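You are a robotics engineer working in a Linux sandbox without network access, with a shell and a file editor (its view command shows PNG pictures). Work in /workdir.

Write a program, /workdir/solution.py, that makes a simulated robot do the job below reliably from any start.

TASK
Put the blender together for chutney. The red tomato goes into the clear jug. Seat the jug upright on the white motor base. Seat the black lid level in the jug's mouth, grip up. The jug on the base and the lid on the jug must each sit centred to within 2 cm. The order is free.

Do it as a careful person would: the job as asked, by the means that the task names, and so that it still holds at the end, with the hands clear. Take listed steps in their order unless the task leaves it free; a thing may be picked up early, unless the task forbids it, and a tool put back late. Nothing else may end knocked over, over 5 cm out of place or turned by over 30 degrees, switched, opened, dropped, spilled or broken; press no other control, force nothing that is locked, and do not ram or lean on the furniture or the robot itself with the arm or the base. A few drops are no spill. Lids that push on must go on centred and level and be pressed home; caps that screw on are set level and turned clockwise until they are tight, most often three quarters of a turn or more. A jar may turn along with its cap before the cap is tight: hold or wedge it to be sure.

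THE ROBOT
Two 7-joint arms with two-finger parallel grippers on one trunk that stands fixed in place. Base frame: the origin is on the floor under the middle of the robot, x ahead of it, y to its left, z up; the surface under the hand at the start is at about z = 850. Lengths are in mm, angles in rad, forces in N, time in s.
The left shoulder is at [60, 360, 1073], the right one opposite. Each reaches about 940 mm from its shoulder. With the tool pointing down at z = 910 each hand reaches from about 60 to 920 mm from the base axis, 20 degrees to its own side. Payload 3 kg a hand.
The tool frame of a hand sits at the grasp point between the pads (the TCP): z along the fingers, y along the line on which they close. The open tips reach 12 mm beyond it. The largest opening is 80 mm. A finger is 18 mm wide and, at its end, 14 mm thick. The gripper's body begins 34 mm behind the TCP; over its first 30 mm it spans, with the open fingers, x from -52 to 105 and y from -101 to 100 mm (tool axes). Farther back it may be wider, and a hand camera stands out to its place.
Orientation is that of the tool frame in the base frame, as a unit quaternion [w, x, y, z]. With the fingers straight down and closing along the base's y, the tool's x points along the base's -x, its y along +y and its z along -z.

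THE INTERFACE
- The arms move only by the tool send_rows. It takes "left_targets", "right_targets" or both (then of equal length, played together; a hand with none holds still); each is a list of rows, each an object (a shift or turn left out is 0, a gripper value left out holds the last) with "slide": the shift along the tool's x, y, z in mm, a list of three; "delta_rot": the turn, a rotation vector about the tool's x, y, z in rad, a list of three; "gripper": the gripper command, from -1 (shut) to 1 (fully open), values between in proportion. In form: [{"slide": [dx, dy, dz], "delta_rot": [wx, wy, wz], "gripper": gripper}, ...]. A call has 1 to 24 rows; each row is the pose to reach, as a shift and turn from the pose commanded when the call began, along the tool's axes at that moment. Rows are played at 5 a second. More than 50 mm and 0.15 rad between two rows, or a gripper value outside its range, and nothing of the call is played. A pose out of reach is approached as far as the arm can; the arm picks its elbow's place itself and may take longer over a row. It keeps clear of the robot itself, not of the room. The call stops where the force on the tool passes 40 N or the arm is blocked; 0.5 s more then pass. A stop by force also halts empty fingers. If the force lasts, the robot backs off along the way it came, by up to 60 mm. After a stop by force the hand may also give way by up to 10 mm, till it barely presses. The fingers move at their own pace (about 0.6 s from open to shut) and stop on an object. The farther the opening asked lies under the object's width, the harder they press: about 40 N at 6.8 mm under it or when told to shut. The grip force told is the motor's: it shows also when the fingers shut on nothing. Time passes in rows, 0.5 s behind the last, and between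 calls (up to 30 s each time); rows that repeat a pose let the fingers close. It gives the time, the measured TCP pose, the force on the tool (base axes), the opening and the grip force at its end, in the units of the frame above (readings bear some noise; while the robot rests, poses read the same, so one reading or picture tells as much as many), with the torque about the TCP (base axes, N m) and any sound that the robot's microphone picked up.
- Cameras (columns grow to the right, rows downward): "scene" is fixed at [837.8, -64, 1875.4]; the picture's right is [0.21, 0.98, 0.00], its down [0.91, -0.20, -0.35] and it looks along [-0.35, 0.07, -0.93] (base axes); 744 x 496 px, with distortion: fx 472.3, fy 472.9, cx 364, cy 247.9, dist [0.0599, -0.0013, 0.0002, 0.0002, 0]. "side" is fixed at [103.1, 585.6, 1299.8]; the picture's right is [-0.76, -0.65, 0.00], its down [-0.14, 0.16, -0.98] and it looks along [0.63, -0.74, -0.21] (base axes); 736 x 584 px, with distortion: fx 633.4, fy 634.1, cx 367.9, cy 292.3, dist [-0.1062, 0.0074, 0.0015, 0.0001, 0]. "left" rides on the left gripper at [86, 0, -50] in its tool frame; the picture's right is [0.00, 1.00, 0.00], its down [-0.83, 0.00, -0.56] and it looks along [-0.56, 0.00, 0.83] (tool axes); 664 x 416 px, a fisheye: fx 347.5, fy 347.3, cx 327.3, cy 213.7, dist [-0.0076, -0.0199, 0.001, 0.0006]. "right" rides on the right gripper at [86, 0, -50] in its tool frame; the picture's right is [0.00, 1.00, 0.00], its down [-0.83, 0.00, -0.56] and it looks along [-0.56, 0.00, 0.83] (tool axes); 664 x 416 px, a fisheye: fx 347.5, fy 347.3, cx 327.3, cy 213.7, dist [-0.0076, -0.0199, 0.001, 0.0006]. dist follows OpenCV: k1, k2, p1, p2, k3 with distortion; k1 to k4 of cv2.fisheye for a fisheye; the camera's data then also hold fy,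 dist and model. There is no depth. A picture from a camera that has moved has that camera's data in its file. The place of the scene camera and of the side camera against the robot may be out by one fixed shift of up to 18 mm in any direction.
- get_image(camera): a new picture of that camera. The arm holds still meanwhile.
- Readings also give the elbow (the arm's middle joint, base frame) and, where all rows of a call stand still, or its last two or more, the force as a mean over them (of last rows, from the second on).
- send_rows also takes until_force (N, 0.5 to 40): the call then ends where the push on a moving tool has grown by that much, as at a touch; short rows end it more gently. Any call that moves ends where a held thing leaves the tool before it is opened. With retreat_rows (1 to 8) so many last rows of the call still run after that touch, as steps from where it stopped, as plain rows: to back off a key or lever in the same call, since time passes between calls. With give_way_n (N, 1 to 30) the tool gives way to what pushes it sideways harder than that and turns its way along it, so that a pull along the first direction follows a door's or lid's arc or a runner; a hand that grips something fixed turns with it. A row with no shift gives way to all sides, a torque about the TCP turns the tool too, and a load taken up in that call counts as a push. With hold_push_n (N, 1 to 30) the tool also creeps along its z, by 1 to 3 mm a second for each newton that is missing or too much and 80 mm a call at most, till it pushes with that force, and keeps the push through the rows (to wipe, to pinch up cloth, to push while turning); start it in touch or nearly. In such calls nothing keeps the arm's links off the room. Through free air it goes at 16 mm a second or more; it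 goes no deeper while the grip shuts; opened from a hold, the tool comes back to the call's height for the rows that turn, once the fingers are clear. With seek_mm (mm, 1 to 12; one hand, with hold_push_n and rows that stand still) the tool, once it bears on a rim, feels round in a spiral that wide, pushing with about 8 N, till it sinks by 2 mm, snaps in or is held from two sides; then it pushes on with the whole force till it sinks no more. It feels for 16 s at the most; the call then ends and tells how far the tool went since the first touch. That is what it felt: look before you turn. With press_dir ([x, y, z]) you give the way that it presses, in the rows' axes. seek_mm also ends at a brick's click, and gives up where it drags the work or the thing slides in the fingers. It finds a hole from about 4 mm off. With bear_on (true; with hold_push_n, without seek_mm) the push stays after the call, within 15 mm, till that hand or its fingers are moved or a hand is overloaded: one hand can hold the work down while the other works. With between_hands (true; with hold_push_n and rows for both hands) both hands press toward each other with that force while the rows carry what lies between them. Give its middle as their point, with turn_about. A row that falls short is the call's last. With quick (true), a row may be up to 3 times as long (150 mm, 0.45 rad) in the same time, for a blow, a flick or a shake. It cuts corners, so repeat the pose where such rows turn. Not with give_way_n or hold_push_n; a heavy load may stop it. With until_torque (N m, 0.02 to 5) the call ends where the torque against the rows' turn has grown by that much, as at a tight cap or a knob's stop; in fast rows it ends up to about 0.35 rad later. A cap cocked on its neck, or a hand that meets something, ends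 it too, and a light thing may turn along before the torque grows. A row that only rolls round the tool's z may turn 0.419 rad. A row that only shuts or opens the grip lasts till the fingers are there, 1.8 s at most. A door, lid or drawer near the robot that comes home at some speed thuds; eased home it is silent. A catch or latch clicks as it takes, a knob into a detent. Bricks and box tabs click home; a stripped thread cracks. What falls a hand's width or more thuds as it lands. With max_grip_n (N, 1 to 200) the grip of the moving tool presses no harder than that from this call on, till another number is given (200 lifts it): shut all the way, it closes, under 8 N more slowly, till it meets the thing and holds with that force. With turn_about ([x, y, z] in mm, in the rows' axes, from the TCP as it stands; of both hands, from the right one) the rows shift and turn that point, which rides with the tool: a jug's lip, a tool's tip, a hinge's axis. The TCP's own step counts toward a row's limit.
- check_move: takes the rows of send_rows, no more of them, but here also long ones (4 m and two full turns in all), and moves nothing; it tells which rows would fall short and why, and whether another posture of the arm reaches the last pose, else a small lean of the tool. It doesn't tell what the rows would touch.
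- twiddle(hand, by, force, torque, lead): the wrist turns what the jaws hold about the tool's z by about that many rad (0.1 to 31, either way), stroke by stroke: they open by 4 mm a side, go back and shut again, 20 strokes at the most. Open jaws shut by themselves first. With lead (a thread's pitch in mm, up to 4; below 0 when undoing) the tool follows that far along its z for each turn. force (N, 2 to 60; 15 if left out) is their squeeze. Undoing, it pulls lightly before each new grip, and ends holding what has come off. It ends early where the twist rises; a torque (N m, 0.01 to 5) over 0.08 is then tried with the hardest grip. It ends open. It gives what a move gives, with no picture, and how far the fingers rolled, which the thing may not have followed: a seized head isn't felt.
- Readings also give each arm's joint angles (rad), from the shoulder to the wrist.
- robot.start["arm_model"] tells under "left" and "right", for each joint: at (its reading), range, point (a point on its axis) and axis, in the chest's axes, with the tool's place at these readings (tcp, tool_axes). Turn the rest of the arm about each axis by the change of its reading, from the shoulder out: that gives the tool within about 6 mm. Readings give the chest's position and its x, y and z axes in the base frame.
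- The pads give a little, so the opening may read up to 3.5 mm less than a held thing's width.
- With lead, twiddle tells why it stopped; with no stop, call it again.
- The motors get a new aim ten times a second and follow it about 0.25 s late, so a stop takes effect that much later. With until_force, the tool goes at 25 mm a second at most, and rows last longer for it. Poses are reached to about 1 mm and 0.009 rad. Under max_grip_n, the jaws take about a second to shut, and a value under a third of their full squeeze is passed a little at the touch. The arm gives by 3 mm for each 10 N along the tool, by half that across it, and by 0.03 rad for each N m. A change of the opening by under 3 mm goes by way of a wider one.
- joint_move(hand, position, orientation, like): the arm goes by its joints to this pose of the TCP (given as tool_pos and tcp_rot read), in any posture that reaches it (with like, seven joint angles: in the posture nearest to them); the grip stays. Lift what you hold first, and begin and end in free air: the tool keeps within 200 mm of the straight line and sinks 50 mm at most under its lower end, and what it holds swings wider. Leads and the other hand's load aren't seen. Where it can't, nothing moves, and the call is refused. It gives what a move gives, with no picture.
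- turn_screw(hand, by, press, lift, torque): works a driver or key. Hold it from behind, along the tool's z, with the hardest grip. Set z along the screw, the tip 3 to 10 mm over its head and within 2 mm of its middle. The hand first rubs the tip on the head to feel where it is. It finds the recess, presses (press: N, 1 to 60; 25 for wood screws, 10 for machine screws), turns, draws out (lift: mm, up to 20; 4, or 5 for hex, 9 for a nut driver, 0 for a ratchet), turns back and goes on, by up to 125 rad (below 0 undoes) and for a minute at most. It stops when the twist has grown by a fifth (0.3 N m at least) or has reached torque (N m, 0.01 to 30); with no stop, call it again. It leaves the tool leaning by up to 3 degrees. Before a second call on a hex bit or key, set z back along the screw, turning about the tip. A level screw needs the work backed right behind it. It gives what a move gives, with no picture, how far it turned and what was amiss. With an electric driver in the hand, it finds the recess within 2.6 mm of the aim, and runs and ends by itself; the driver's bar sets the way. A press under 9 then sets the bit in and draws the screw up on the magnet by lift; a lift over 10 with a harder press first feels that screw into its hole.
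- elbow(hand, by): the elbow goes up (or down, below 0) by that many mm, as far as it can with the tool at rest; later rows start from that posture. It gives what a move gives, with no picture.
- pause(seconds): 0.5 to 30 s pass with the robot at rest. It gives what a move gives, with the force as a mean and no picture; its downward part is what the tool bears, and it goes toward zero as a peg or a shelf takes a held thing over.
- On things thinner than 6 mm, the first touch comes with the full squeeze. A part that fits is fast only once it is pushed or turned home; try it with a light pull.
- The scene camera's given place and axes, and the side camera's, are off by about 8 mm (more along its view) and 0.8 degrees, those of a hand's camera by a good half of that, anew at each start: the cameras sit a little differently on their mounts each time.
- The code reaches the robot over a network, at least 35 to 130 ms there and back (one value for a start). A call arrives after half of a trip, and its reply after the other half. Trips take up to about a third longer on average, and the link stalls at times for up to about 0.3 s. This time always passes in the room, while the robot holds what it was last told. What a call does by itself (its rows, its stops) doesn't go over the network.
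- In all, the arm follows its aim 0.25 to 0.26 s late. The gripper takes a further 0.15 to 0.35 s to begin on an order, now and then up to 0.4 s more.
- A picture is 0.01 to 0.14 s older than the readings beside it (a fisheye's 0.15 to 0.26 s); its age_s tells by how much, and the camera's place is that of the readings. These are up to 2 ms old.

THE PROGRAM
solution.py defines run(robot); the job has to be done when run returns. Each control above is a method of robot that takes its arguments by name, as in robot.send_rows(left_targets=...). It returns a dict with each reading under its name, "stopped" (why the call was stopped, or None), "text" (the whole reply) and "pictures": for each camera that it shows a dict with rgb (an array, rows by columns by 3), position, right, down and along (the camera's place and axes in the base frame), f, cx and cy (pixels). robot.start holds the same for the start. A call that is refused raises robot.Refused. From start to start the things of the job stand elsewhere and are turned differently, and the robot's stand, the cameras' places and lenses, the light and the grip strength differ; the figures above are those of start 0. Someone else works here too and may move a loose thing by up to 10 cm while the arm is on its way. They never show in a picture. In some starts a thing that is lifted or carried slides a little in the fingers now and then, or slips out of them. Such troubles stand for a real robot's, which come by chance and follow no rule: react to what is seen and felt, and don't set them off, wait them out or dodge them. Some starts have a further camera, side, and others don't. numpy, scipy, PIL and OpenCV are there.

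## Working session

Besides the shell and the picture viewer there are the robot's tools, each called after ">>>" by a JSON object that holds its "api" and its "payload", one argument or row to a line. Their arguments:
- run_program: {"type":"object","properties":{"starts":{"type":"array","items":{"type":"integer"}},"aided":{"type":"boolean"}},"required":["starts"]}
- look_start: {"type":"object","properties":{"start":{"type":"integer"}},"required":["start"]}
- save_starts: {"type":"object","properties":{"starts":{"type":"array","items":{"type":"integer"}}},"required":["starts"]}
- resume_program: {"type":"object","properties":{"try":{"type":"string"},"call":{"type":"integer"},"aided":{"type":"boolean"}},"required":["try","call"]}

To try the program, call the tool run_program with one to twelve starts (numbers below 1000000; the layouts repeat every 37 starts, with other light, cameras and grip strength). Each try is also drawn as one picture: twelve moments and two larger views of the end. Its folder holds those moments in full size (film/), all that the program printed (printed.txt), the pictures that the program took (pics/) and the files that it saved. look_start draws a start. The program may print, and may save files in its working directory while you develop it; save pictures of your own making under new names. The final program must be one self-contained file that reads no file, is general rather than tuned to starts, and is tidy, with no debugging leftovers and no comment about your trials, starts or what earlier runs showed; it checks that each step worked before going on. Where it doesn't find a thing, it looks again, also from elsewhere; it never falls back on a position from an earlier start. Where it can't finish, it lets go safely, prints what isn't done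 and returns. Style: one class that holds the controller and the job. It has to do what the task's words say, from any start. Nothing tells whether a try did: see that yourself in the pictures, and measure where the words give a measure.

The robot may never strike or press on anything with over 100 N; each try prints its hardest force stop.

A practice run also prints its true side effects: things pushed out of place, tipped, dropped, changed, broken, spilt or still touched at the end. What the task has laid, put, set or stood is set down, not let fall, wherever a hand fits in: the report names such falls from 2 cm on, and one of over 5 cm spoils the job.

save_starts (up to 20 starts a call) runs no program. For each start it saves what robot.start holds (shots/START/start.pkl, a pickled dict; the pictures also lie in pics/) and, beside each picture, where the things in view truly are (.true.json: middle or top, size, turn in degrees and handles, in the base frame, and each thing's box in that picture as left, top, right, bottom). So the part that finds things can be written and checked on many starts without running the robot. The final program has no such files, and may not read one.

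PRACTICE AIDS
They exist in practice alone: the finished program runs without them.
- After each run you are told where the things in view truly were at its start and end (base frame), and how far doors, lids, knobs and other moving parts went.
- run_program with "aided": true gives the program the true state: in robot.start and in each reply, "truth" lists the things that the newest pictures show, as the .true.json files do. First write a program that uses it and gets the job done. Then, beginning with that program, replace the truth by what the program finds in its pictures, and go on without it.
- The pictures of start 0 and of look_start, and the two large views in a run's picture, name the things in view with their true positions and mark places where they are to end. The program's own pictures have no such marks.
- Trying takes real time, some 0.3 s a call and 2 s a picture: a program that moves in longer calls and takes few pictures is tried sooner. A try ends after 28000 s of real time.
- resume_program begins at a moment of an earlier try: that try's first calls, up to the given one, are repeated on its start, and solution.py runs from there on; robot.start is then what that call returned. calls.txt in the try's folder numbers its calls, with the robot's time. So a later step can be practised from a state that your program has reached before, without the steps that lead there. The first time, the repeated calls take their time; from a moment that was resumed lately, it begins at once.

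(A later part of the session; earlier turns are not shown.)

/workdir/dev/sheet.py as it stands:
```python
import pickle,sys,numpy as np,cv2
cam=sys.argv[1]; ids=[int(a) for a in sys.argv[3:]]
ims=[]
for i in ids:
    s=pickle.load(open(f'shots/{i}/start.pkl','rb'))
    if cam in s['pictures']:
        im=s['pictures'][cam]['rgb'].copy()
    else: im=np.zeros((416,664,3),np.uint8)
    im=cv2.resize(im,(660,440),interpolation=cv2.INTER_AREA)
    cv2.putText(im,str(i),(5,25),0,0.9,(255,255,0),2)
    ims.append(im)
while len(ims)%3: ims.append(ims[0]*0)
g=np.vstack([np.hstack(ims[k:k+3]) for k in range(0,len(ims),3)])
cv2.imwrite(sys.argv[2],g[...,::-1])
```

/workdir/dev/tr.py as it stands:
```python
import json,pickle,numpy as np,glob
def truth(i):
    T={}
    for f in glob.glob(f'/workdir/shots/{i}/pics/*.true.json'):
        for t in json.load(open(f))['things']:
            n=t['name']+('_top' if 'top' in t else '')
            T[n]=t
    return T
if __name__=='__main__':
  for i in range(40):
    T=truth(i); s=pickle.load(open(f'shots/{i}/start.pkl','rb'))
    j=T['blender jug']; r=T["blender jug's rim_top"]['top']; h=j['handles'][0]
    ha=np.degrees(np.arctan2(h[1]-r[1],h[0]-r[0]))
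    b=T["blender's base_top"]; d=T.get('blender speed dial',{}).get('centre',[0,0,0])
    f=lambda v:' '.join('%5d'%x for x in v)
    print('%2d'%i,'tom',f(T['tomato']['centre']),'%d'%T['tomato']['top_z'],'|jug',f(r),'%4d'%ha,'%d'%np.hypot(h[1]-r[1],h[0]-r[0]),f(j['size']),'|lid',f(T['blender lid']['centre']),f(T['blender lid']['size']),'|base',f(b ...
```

```bash
cd /workdir; python3 dev/sheet.py scene viz/a.png 19 21 27 28 34 35 36 37 38; python3 dev/sheet.py right viz/b.png 1 2 3 18 27 34 36 15 8; cat shots/34/pics/*.true.json | python3 -c "
import sys,re
s=sys.stdin.read()
for m in re.findall(r'\{\"name\": \"blender(?:.s base| drive| speed)[^}]*\}',s): print(m)
"; python3 -c "
import pickle,numpy as np
for i in range(40):
    s=pickle.load(open(f'shots/{i}/start.pkl','rb'))
    p=s['pictures']
    print(i,s['left_tool_pos'],s['right_tool_pos'],s['right_tcp_rot'],s['chest position'],'|',p['scene']['position'],p['scene']['rgb'].shape,p['scene']['f'],'|',p['right']['rgb'].shape,p['right']['f'],p['right']['model'],np.round(p['right']['position']-s['right_tool_pos'],1),np.round(p['right']['along'],2),p['side']['position'])
"
```

```text
{"name": "blender's base", "top": [955.0, -253.0, 927.0], "size": [24.0, 24.0], "yaw": -113.0}
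{"name": "blender's base", "top": [955.0, -253.0, 927.0], "size": [24.0, 24.0], "yaw": -113.0}
{"name": "blender's base", "top": [955.0, -253.0, 927.0], "size": [24.0, 24.0], "yaw": -113.0}
{"name": "blender's base", "top": [955.0, -253.0, 927.0], "size": [24.0, 24.0], "yaw": -113.0}
0 [545.9, 245.6, 1327.7] [561.7, -247.5, 1297.8] [0.0, 0.0, 1.0, 0.0] [0.0, 0.1, 1073.0] | [ 837.8  -64.  1875.4] (496, 744, 3) 472.3 | (416, 664, 3) 347.5 fisheye [-85.8   0.8  50.1] [ 0.56  0.   -0.83] [ 103.1  585.6 1299.8]
1 [443.8, 195.8, 1374.8] [616.8, -220.7, 1272.3] [0.0, 0.0, 1.0, 0.0] [0.1, -0.1, 1073.0] | [ 747.4  -59.  1952. ] (496, 744, 3) 330.6 | (416, 664, 3) 347.5 fisheye [-86.4   0.6  50.3] [ 0.56 -0.   -0.83] [ 162.3  593.  1413.3]
2 [471.1, 115.8, 1348.9] [619.3, -302.8, 1290.2] [0.0, 0.0, 1.0, 0.0] [0.1, -0.0, 1073.0] | [ 814.8 -165.8 1910.7] (496, 744, 3) 444.8 | (416, 664, 3) 347.5 fisheye [-86.8  -0.6  50.5] [ 0.56 -0.   -0.83] [ 225.7  912.8 1580.6]
3 [587.5, 172.1, 1304.6] [522.4, -263.4, 1277.8] [0.0, 0.0, 1.0, 0.0] [-0.1, -0.1, 1073.0] | [ 482.3  -53.5 1915.8] (496, 744, 3) 501.8 | (416, 664, 3) 347.5 fisheye [-85.7  -0.8  50.5] [ 0.56  0.   -0.83] [ -81.   861.3 1368.1]
4 [555.3, 257.5, 1336.4] [471.6, -242.0, 1277.5] [0.0, 0.0, 1.0, 0.0] [0.3, 0.0, 1073.0] | [ 566.8 -250.8 1946.3] (496, 744, 3) 543.8 | (416, 664, 3) 347.5 fisheye [-86.7   0.3  50.3] [ 0.56  0.   -0.83] [ 261.7  699.7 1262.9]
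5 [546.6, 236.4, 1324.3] [593.8, -272.2, 1319.8] [0.0, 0.0, 1.0, 0.0] [0.0, -0.0, 1073.0] | [ 602.7   58.9 1936.5] (496, 744, 3) 479.2 | (416, 664, 3) 347.5 fisheye [-86.8  -0.7  50.6] [ 0.56  0.   -0.83] [ 223.6  573.3 1448.1]
6 [470.3, 119.4, 1354.1] [462.3, -268.3, 1300.5] [0.0, 0.0, 1.0, 0.0] [-0.2, -0.1, 1073.0] | [ 913.6   24.5 1915.8] (496, 744, 3) 625.7 | (416, 664, 3) 347.5 fisheye [-86.   -0.7  50.7] [ 0.56 -0.   -0.83] [ 178.4  587.2 1314.1]
7 [596.7, 129.2, 1277.2] [426.4, -231.8, 1370.4] [0.0, 0.0, 1.0, 0.0] [-0.1, 0.1, 1072.9] | [ 537.9 -313.2 1894. ] (496, 744, 3) 612.2 | (416, 664, 3) 347.5 fisheye [-86.9  -0.8  50.3] [ 0.56 -0.   -0.83] [ 127.3  548.4 1246.1]
8 [530.7, 89.3, 1273.8] [459.0, -243.5, 1351.5] [0.0, 0.0, 1.0, 0.0] [0.0, 0.0, 1073.1] | [ 806.8 -288.  1855.2] (496, 744, 3) 485.4 | (416, 664, 3) 347.5 fisheye [-86.4   0.8  50.5] [ 0.56  0.   -0.83] [ 886.9 1353.1 1573.4]
9 [557.3, 141.6, 1291.4] [467.7, -296.6, 1325.3] [0.0, 0.0, 1.0, 0.0] [-0.1, -0.1, 1073.0] | [ 512.7 -169.8 1927.2] (496, 744, 3) 668.4 | (416, 664, 3) 347.5 fisheye [-85.5  -0.4  50.6] [ 0.56 -0.   -0.83] [ 319.3 1013.4 1381.3]
10 [478.1, 82.4, 1278.2] [506.7, -369.0, 1286.9] [0.0, 0.0, 1.0, 0.0] [0.1, 0.0, 1072.9] | [ 888.  -142.4 1897.7] (496, 744, 3) 479.8 | (416, 664, 3) 347.5 fisheye [-86.5   0.5  50.2] [ 0.56 -0.   -0.83] [ 185.6  622.4 1347.5]
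11 [573.6, 142.2, 1277.8] [445.9, -191.3, 1349.5] [0.0, 0.0, 1.0, 0.0] [0.1, 0.1, 1073.1] | [ 638.8 -198.9 1977.5] (496, 744, 3) 543.6 | (416, 664, 3) 347.5 fisheye [-87.1   0.1  50.4] [ 0.56 -0.   -0.83] [ 294.4  672.7 1346.5]
12 [596.7, 229.2, 1282.3] [622.4, -254.4, 1290.9] [0.0, 0.0, 1.0, 0.0] [0.0, 0.0, 1072.9] | [ 773.1   83.4 1879.3] (496, 744, 3) 668.4 | (416, 664, 3) 347.5 fisheye [-86.5  -0.7  50.5] [ 0.56  0.   -0.83] [  44.4  518.6 1281. ]
13 [458.0, 159.8, 1300.6] [547.7, -305.3, 1305.2] [0.0, 0.0, 1.0, 0.0] [-0.1, 0.2, 1073.0] | [ 530.8  -67.7 1947.7] (496, 744, 3) 473.6 | (416, 664, 3) 347.5 fisheye [-85.5   0.4  50.5] [ 0.56  0.   -0.83] [  99.9  544.7 1335. ]
14 [459.2, 156.6, 1305.3] [538.8, -251.5, 1365.3] [0.0, 0.0, 1.0, 0.0] [0.0, 0.1, 1073.0] | [ 611.3 -135.3 1951.1] (496, 744, 3) 465.7 | (416, 664, 3) 347.5 fisheye [-86.7  -0.3  50.3] [ 0.56  0.   -0.83] [ 273.5  733.5 1314. ]
15 [466.8, 132.9, 1363.3] [449.1, -183.6, 1316.5] [0.0, 0.0, 1.0, 0.0] [0.0, -0.2, 1073.0] | [ 830.1   53.7 1940.3] (496, 744, 3) 517.3 | (416, 664, 3) 347.5 fisheye [-85.6   0.4  50.2] [ 0.56  0.   -0.83] [ 362.1  685.1 1301.4]
16 [546.5, 204.6, 1296.4] [431.6, -221.8, 1351.3] [0.0, 0.0, 1.0, 0.0] [0.1, -0.1, 1073.0] | [ 453.5   23.2 1953.9] (496, 744, 3) 376.5 | (416, 664, 3) 347.5 fisheye [-86.8   0.1  50.3] [ 0.56  0.   -0.83] [  12.8  916.  1565.3]
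17 [475.8, 93.9, 1283.7] [427.6, -290.2, 1287.3] [0.0, 0.0, 1.0, 0.0] [0.1, 0.1, 1073.0] | [ 580.2 -263.3 1912. ] (496, 744, 3) 616.1 | (416, 664, 3) 347.5 fisheye [-86.    0.5  50.3] [ 0.56 -0.   -0.83] [  -8.5  853.2 1322.1]
18 [406.6, -58.3, 1314.3] [412.1, -543.7, 1367.3] [0.0, 0.0, 1.0, 0.0] [0.1, -0.0, 1072.8] | [ 495.3 -283.6 1946.5] (496, 744, 3) 617.3 | (416, 664, 3) 347.5 fisheye [-86.4  -0.9  50.5] [ 0.56 -0.   -0.83] [ 565.3  401.5 1365.9]
19 [451.1, 178.5, 1342.0] [436.4, -211.8, 1375.0] [0.0, 0.0, 1.0, 0.0] [-0.1, 0.1, 1073.1] | [ 616.1   42.  1953. ] (496, 744, 3) 580.3 | (416, 664, 3) 347.5 fisheye [-86.8   0.3  50.4] [ 0.56 -0.   -0.83] [ 192.7  930.4 1548.4]
20 [498.4, 216.8, 1330.3] [450.5, -179.6, 1272.0] [0.0, 0.0, 1.0, 0.0] [-0.1, 0.1, 1073.0] | [ 832.   -14.9 1892.3] (496, 744, 3) 447.5 | (416, 664, 3) 347.5 fisheye [-85.4   0.   50.5] [ 0.56 -0.   -0.83] [ 168.1  582.9 1273.6]
21 [521.0, 156.3, 1360.4] [500.5, -254.8, 1330.6] [0.0, 0.0, 1.0, 0.0] [0.0, -0.1, 1072.9] | [ 684.1 -115.8 1933.1] (496, 744, 3) 365.3 | (416, 664, 3) 347.5 fisheye [-85.9  -0.3  50.6] [ 0.56 -0.   -0.83] [ 102.   594.8 1409.8]
22 [463.8, 142.4, 1290.8] [553.6, -307.9, 1307.0] [0.0, 0.0, 1.0, 0.0] [-0.1, -0.0, 1072.9] | [ 864.4  -19.6 1861.2] (496, 744, 3) 543.9 | (416, 664, 3) 347.5 fisheye [-86.8   0.3  50.2] [ 0.56 -0.   -0.83] [ -42.9  767.8 1489. ]
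23 [434.3, 216.4, 1370.5] [465.0, -138.3, 1354.3] [0.0, 0.0, 1.0, 0.0] [-0.0, 0.1, 1073.0] | [ 720.2  -89.7 1937.8] (496, 744, 3) 392.9 | (416, 664, 3) 347.5 fisheye [-85.5   0.3  50.6] [ 0.56 -0.   -0.83] [ 513.1  773.3 1364. ]
24 [451.2, 178.1, 1353.6] [508.5, -301.8, 1350.3] [0.0, 0.0, 1.0, 0.0] [-0.1, -0.0, 1073.0] | [ 665.    58.7 1926.9] (496, 744, 3) 506.9 | (416, 664, 3) 347.5 fisheye [-87.   -0.1  50.5] [ 0.56  0.   -0.83] [  64.2  989.9 1312.2]
25 [463.0, 145.4, 1359.1] [425.4, -233.4, 1366.6] [0.0, 0.0, 1.0, 0.0] [0.1, 0.0, 1073.1] | [ 893.    47.6 1889.5] (496, 744, 3) 494.6 | (416, 664, 3) 347.5 fisheye [-86.5  -0.2  50.3] [ 0.56  0.   -0.83] [ 187.7  636.1 1241.8]
26 [445.3, 193.1, 1327.3] [483.2, -238.8, 1298.6] [0.0, 0.0, 1.0, 0.0] [-0.1, 0.1, 1073.0] | [ 814.6  -37.4 1890. ] (496, 744, 3) 431.2 | (416, 664, 3) 347.5 fisheye [-86.8  -0.2  50.5] [ 0.56 -0.   -0.83] [ -47.5  810.1 1492.3]
27 [332.9, -45.6, 1368.8] [340.4, -459.4, 1313.5] [0.0, 0.0, 1.0, 0.0] [0.1, 0.1, 1073.0] | [ 482.1 -133.  1918.1] (496, 744, 3) 541.0 | (416, 664, 3) 347.5 fisheye [-86.2   0.3  50.4] [ 0.56  0.   -0.83] [ 832.4  661.8 1438.2]
28 [512.0, 204.7, 1369.6] [599.9, -273.3, 1296.9] [0.0, 0.0, 1.0, 0.0] [-0.1, -0.0, 1073.0] | [ 4.6410e+02 -1.9000e+00  1.9368e+03] (496, 744, 3) 469.1 | (416, 664, 3) 347.5 fisheye [-86.7  -0.2  50.3] [ 0.56  0.   -0.83] [ 176.2  680.1 1269.1]
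29 [455.5, 167.0, 1352.6] [526.3, -318.0, 1368.4] [0.0, 0.0, 1.0, 0.0] [0.1, 0.0, 1073.0] | [ 793.4 -126.  1923.7] (496, 744, 3) 456.3 | (416, 664, 3) 347.5 fisheye [-85.5   0.   50.5] [ 0.56  0.   -0.83] [ 785.3 1053.3 1354.2]
30 [462.3, 147.7, 1344.0] [528.3, -317.0, 1322.3] [0.0, 0.0, 1.0, 0.0] [-0.1, 0.0, 1073.0] | [ 553.8  186.3 1883.2] (496, 744, 3) 521.8 | (416, 664, 3) 347.5 fisheye [-85.4  -0.1  50.4] [ 0.56 -0.   -0.83] [ 103.   542.7 1248.8]
31 [556.7, 208.6, 1339.6] [550.2, -237.3, 1307.1] [0.0, 0.0, 1.0, 0.0] [-0.0, -0.1, 1072.8] | [ 598.1   38.7 1917.6] (496, 744, 3) 457.3 | (416, 664, 3) 347.5 fisheye [-86.8   0.   50.1] [ 0.56 -0.   -0.83] [ 116.3  567.7 1300.5]
32 [522.8, 178.8, 1269.4] [511.7, -194.6, 1350.7] [0.0, 0.0, 1.0, 0.0] [-0.0, -0.2, 1072.9] | [ 690.9  -82.2 1917. ] (496, 744, 3) 429.6 | (416, 664, 3) 347.5 fisheye [-85.6   0.6  50.6] [ 0.56  0.   -0.83] [ 210.   603.9 1439.6]
33 [556.1, 187.3, 1273.4] [434.2, -216.3, 1337.0] [0.0, 0.0, 1.0, 0.0] [0.2, 0.0, 1072.9] | [ 878.7   13.7 1924.8] (496, 744, 3) 590.9 | (416, 664, 3) 347.5 fisheye [-86.   -0.6  50.3] [ 0.56 -0.   -0.83] [ 376.   732.5 1444.2]
34 [524.3, 201.0, 1365.6] [460.8, -266.1, 1283.0] [0.0, 0.0, 1.0, 0.0] [0.0, -0.1, 1072.9] | [ 525.9 -107.  1964.9] (496, 744, 3) 476.8 | (416, 664, 3) 347.5 fisheye [-85.2   0.2  50.5] [ 0.56  0.   -0.83] [  76.9  565.9 1306.1]
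35 [415.9, 250.2, 1359.4] [470.6, -117.5, 1328.1] [0.0, 0.0, 1.0, 0.0] [-0.1, -0.1, 1073.0] | [ 782.3  -75.5 1929.3] (496, 744, 3) 404.2 | (416, 664, 3) 347.5 fisheye [-85.7   0.1  50.5] [ 0.56  0.   -0.83] [  42.9 1057.7 1386.6]
36 [329.4, -66.0, 1337.6] [427.7, -529.5, 1357.5] [0.0, 0.0, 1.0, 0.0] [0.2, -0.2, 1073.0] | [ 731.  -354.6 1894.1] (496, 744, 3) 521.5 | (416, 664, 3) 347.5 fisheye [-87.1   0.5  50.6] [ 0.56 -0.   -0.83] [ 785.3  314.7 1396.2]
37 [459.5, 155.8, 1374.6] [566.0, -246.0, 1267.4] [0.0, 0.0, 1.0, 0.0] [0.1, -0.1, 1072.9] | [ 745.7 -129.1 1901.4] (496, 744, 3) 461.7 | (416, 664, 3) 347.5 fisheye [-85.7  -0.8  50.4] [ 0.56  0.   -0.83] [ 150.9  599.6 1324.4]
38 [606.5, 325.8, 1309.4] [533.5, -254.5, 1269.7] [0.0, 0.0, 1.0, 0.0] [0.1, 0.0, 1073.0] | [ 564.6   25.2 1972.3] (496, 744, 3) 402.7 | (416, 664, 3) 347.5 fisheye [-86.9  -0.3  50.6] [ 0.56 -0.   -0.83] [ 132.1  671.5 1265.2]
39 [454.7, 169.3, 1332.6] [424.3, -235.2, 1340.1] [0.0, -0.001, 1.0, 0.0] [-0.1, 0.1, 1073.1] | [ 581.2  -97.8 1934.1] (496, 744, 3) 585.9 | (416, 664, 3) 347.5 fisheye [-87.   -0.1  50.4] [ 0.56 -0.   -0.83] [ 338.   638.9 1373.4]
```

View /workdir/viz/a.png

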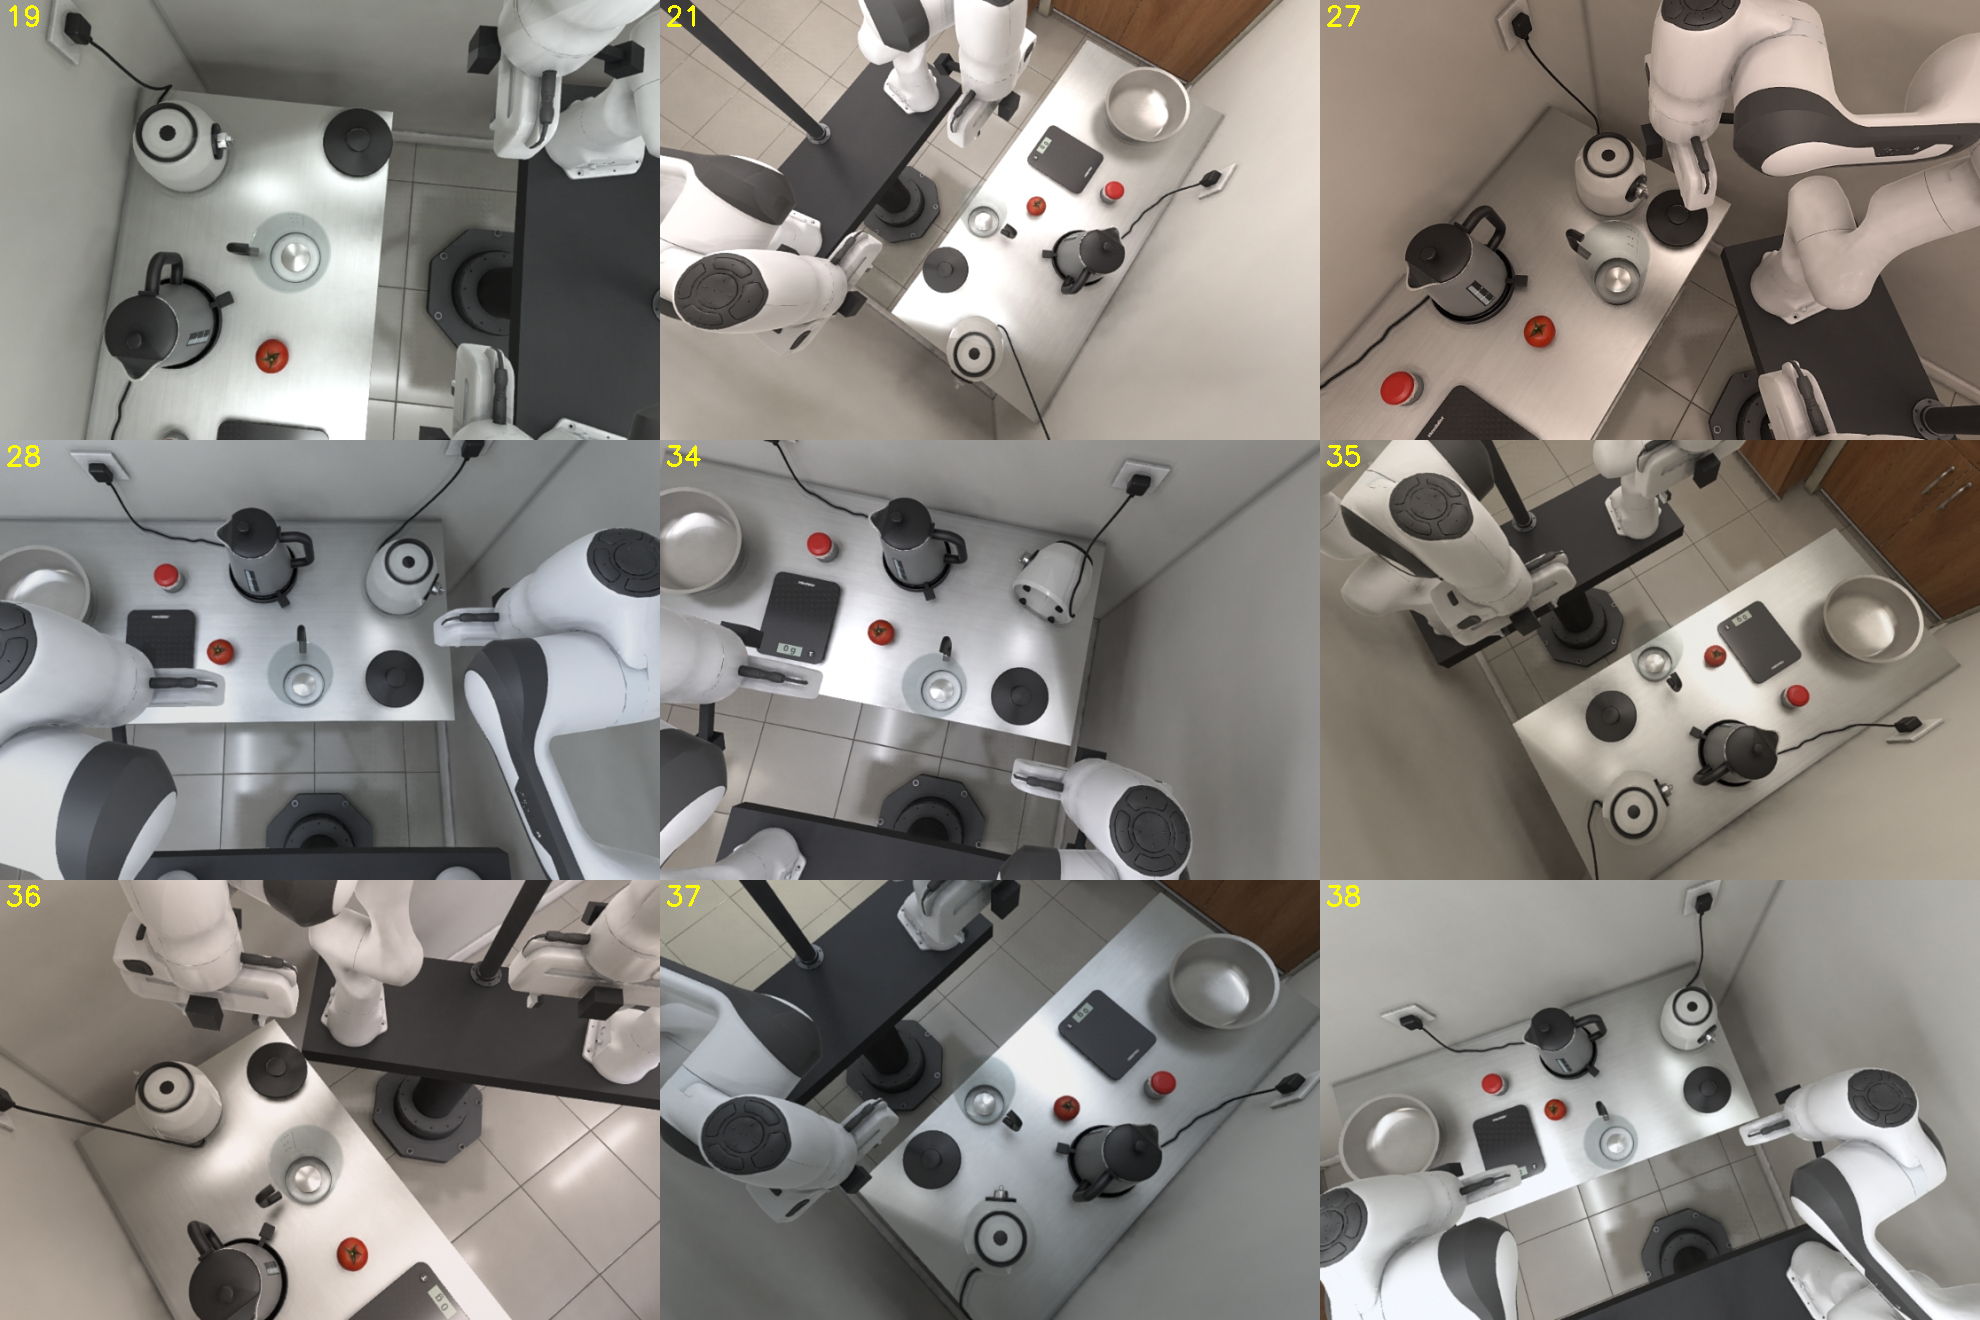

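View /workdir/viz/b.png

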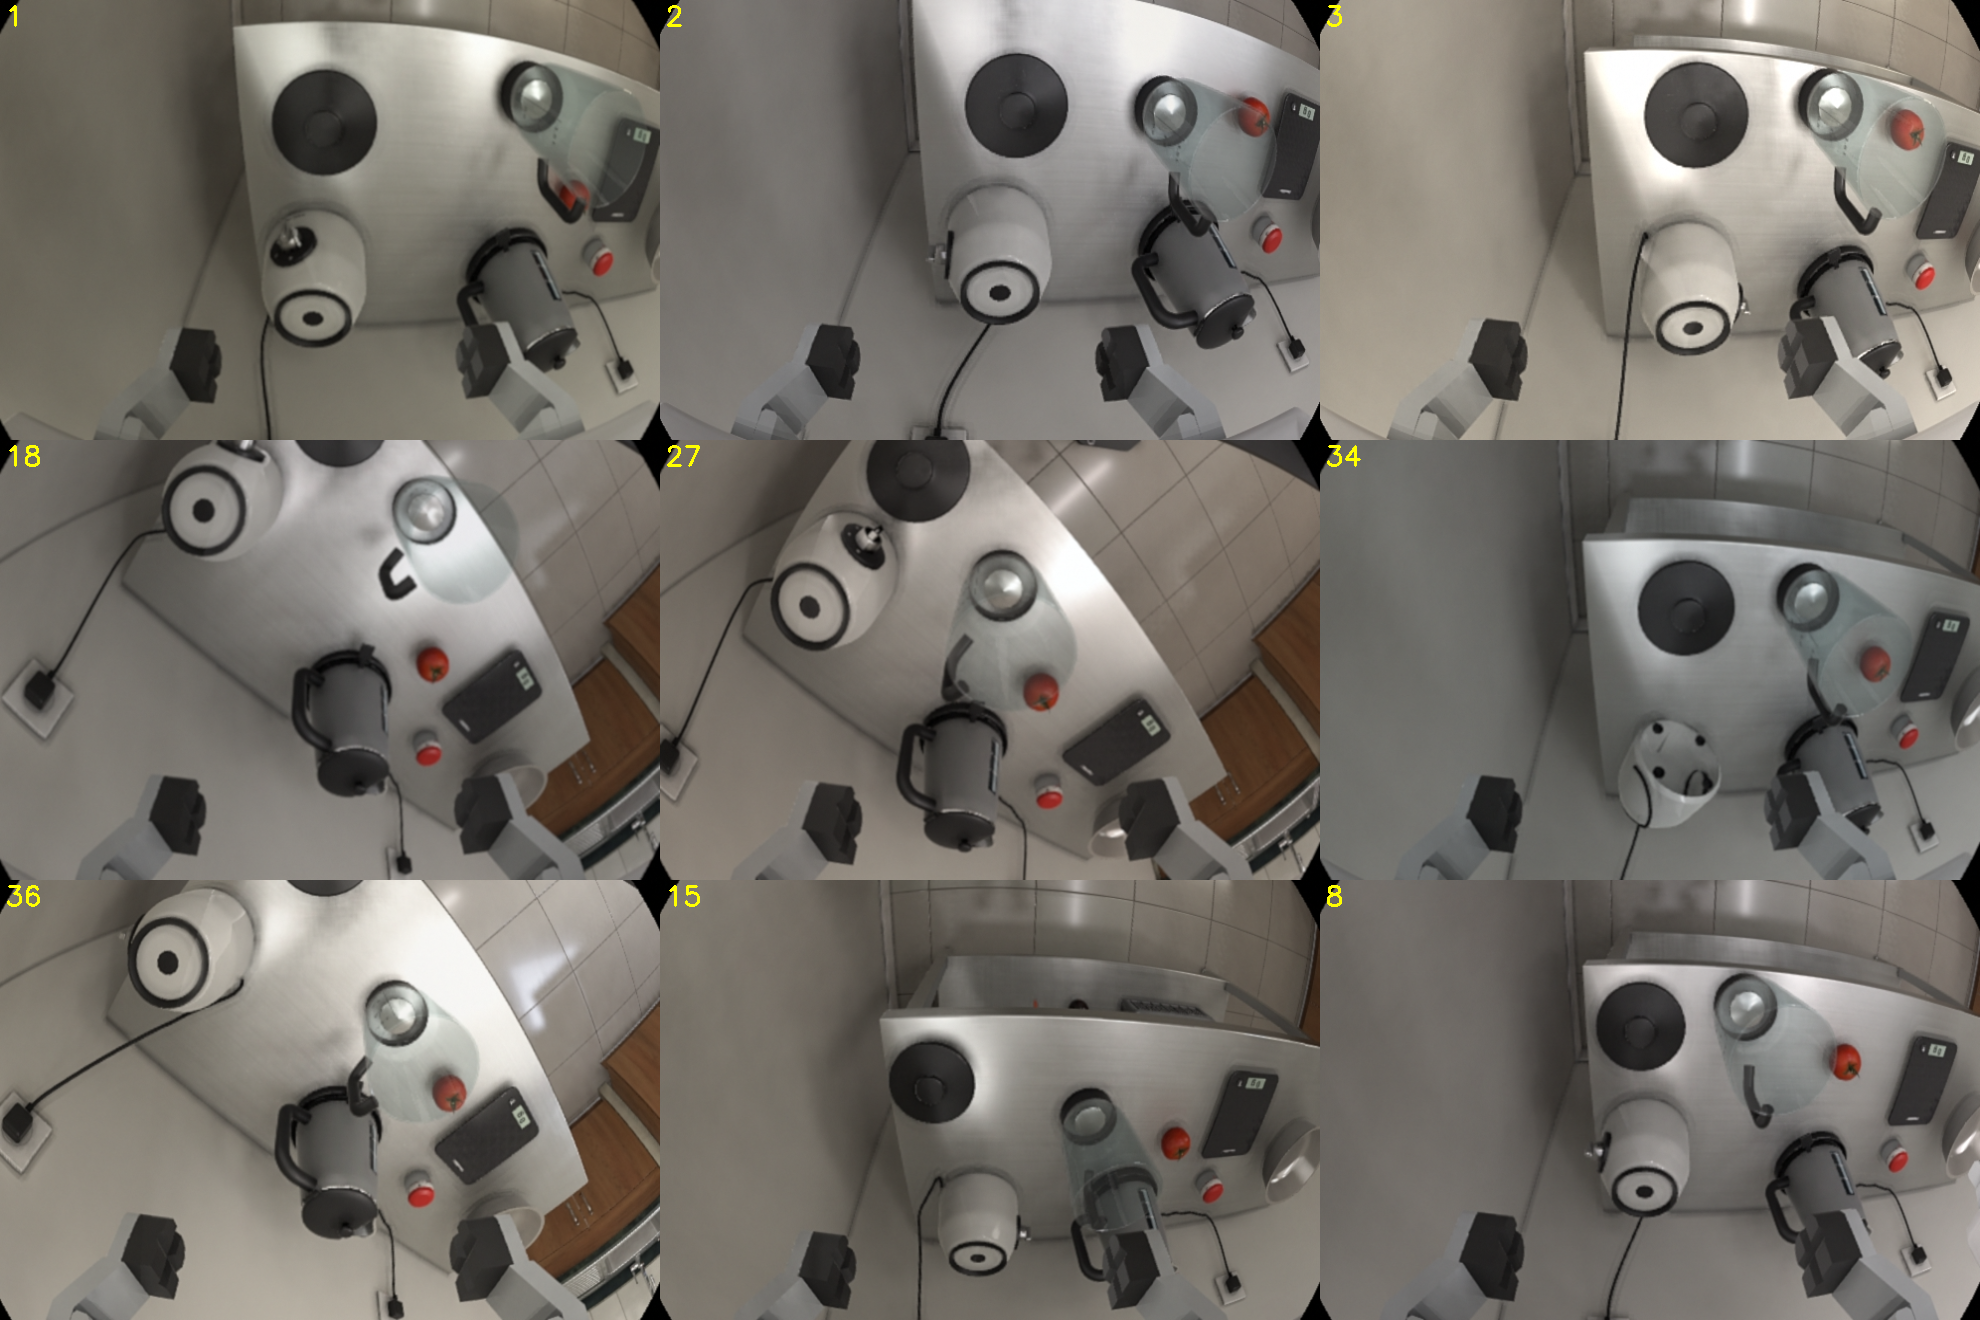

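>>> {"api": "look_start", "payload": {
  "start": 71
}}

```text
clock: 0.0
left_tool_pos: [463.0, 144.6, 1349.5]
left_tcp_rot: [0.0, 0.0, 1.0, 0.0]
left_contact_force: [0.1, 0.7, -0.2]
left_ft_torque: [-0.01, 0.03, 0.0]
left_opening: 80.2
left_grip_force: 0.0
left_joint angles: [0.34, -0.23, 0.124, 1.599, 0.028, 1.772, 0.466]
left_elbow: [63.2, 348.1, 1398.8]
right_tool_pos: [524.1, -319.0, 1298.7]
right_tcp_rot: [0.0, 0.0, 1.0, 0.0]
right_contact_force: [1.2, -0.3, 0.7]
right_ft_torque: [-0.02, -0.04, 0.02]
right_opening: 80.0
right_grip_force: 0.0
right_joint angles: [-0.003, -0.257, 0.077, 1.765, 0.019, 1.632, 0.072]
right_elbow: [58.1, -353.6, 1399.6]
chest position: [-0.0, 0.0, 1073.0]
chest axes: [[1.0, 0.0, 0.0], [0.0, 1.0, 0.0], [0.0, 0.0, 1.0]]
pictures: runs/003_start71/pics/000_scene.png, runs/003_start71/pics/000_right.png, runs/003_start71/pics/000_left.png, runs/003_start71/pics/000_side.png
```

>>> {"api": "save_starts", "payload": {
  "starts": [71,108,145,55,64,73,40,41,42,43,44,45,46,47,48,49,50,51,52,53]
}}

```text
shots/71: start.pkl, pics/000_scene.true.json, pics/000_right.true.json, pics/000_left.true.json, pics/000_side.true.json
shots/108: start.pkl, pics/000_scene.true.json, pics/000_right.true.json, pics/000_left.true.json, pics/000_side.true.json
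shots/145: start.pkl, pics/000_scene.true.json, pics/000_right.true.json, pics/000_left.true.json, pics/000_side.true.json
shots/55: start.pkl, pics/000_scene.true.json, pics/000_right.true.json, pics/000_left.true.json, pics/000_side.true.json
shots/64: start.pkl, pics/000_scene.true.json, pics/000_right.true.json, pics/000_left.true.json, pics/000_side.true.json
shots/73: start.pkl, pics/000_scene.true.json, pics/000_right.true.json, pics/000_left.true.json, pics/000_side.true.json
shots/40: start.pkl, pics/000_scene.true.json, pics/000_right.true.json, pics/000_left.true.json, pics/000_side.true.json
shots/41: start.pkl, pics/000_scene.true.json, pics/000_right.true.json, pics/000_left.true.json, pics/000_side.true.json
shots/42: start.pkl, pics/000_scene.true.json, pics/000_right.true.json, pics/000_left.true.json, pics/000_side.true.json
shots/43: start.pkl, pics/000_scene.true.json, pics/000_right.true.json, pics/000_left.true.json, pics/000_side.true.json
shots/44: start.pkl, pics/000_scene.true.json, pics/000_right.true.json, pics/000_left.true.json, pics/000_side.true.json
shots/45: start.pkl, pics/000_scene.true.json, pics/000_right.true.json, pics/000_left.true.json, pics/000_side.true.json
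shots/46: start.pkl, pics/000_scene.true.json, pics/000_right.true.json, pics/000_left.true.json, pics/000_side.true.json
shots/47: start.pkl, pics/000_scene.true.json, pics/000_right.true.json, pics/000_left.true.json, pics/000_side.true.json
shots/48: start.pkl, pics/000_scene.true.json, pics/000_right.true.json, pics/000_left.true.json, pics/000_side.true.json
shots/49: start.pkl, pics/000_scene.true.json, pics/000_right.true.json, pics/000_left.true.json, pics/000_side.true.json
shots/50: start.pkl, pics/000_scene.true.json, pics/000_right.true.json, pics/000_left.true.json, pics/000_side.true.json
shots/51: start.pkl, pics/000_scene.true.json, pics/000_right.true.json, pics/000_left.true.json, pics/000_side.true.json
shots/52: start.pkl, pics/000_scene.true.json, pics/000_right.true.json, pics/000_left.true.json, pics/000_side.true.json
shots/53: start.pkl, pics/000_scene.true.json, pics/000_right.true.json, pics/000_left.true.json, pics/000_side.true.json
```

View /workdir/runs/003_start71/pics/000_side.png

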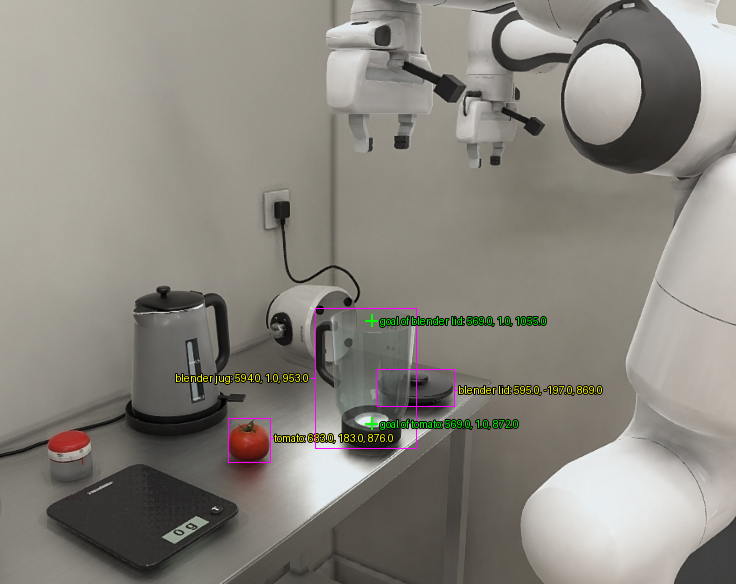

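```bash
cd /workdir; python3 - <<'E'
import sys; sys.path.insert(0,'dev')
from tr import *
for i in [34,71,108,145,18,55,27,64,36,73,3,40,4,41]:
    T=truth(i); print(i,T["blender's base_top"],T['blender jug']['centre'],T['blender jug']['yaw'],T['tomato']['centre'],T['blender lid']['centre'])
import pickle,cv2
ims=[]
for i in [0,12,17,34]:
    s=pickle.load(open(f'shots/{i}/start.pkl','rb')); ims.append(s['pictures']['side']['rgb'])
g=np.vstack([np.hstack(ims[:2]),np.hstack(ims[2:])])
cv2.imwrite('viz/a.png',g[...,::-1])
s=pickle.load(open(f'shots/0/start.pkl','rb'))
cv2.imwrite('viz/b.png',cv2.resize(s['pictures']['side']['rgb'][290:540,160:510,::-1],None,fx=4,fy=4,interpolation=cv2.INTER_CUBIC))
E
```

```text
34 {'name': "blender's base", 'top': [955.0, -253.0, 927.0], 'size': [24.0, 24.0], 'yaw': -113.0} [594.0, 1.0, 953.0] 0.0 [683.0, 183.0, 876.0] [595.0, -197.0, 869.0]Traceback (most recent call last):
  File "<stdin>", line 4, in <module>
KeyError: "blender's base_top"
```

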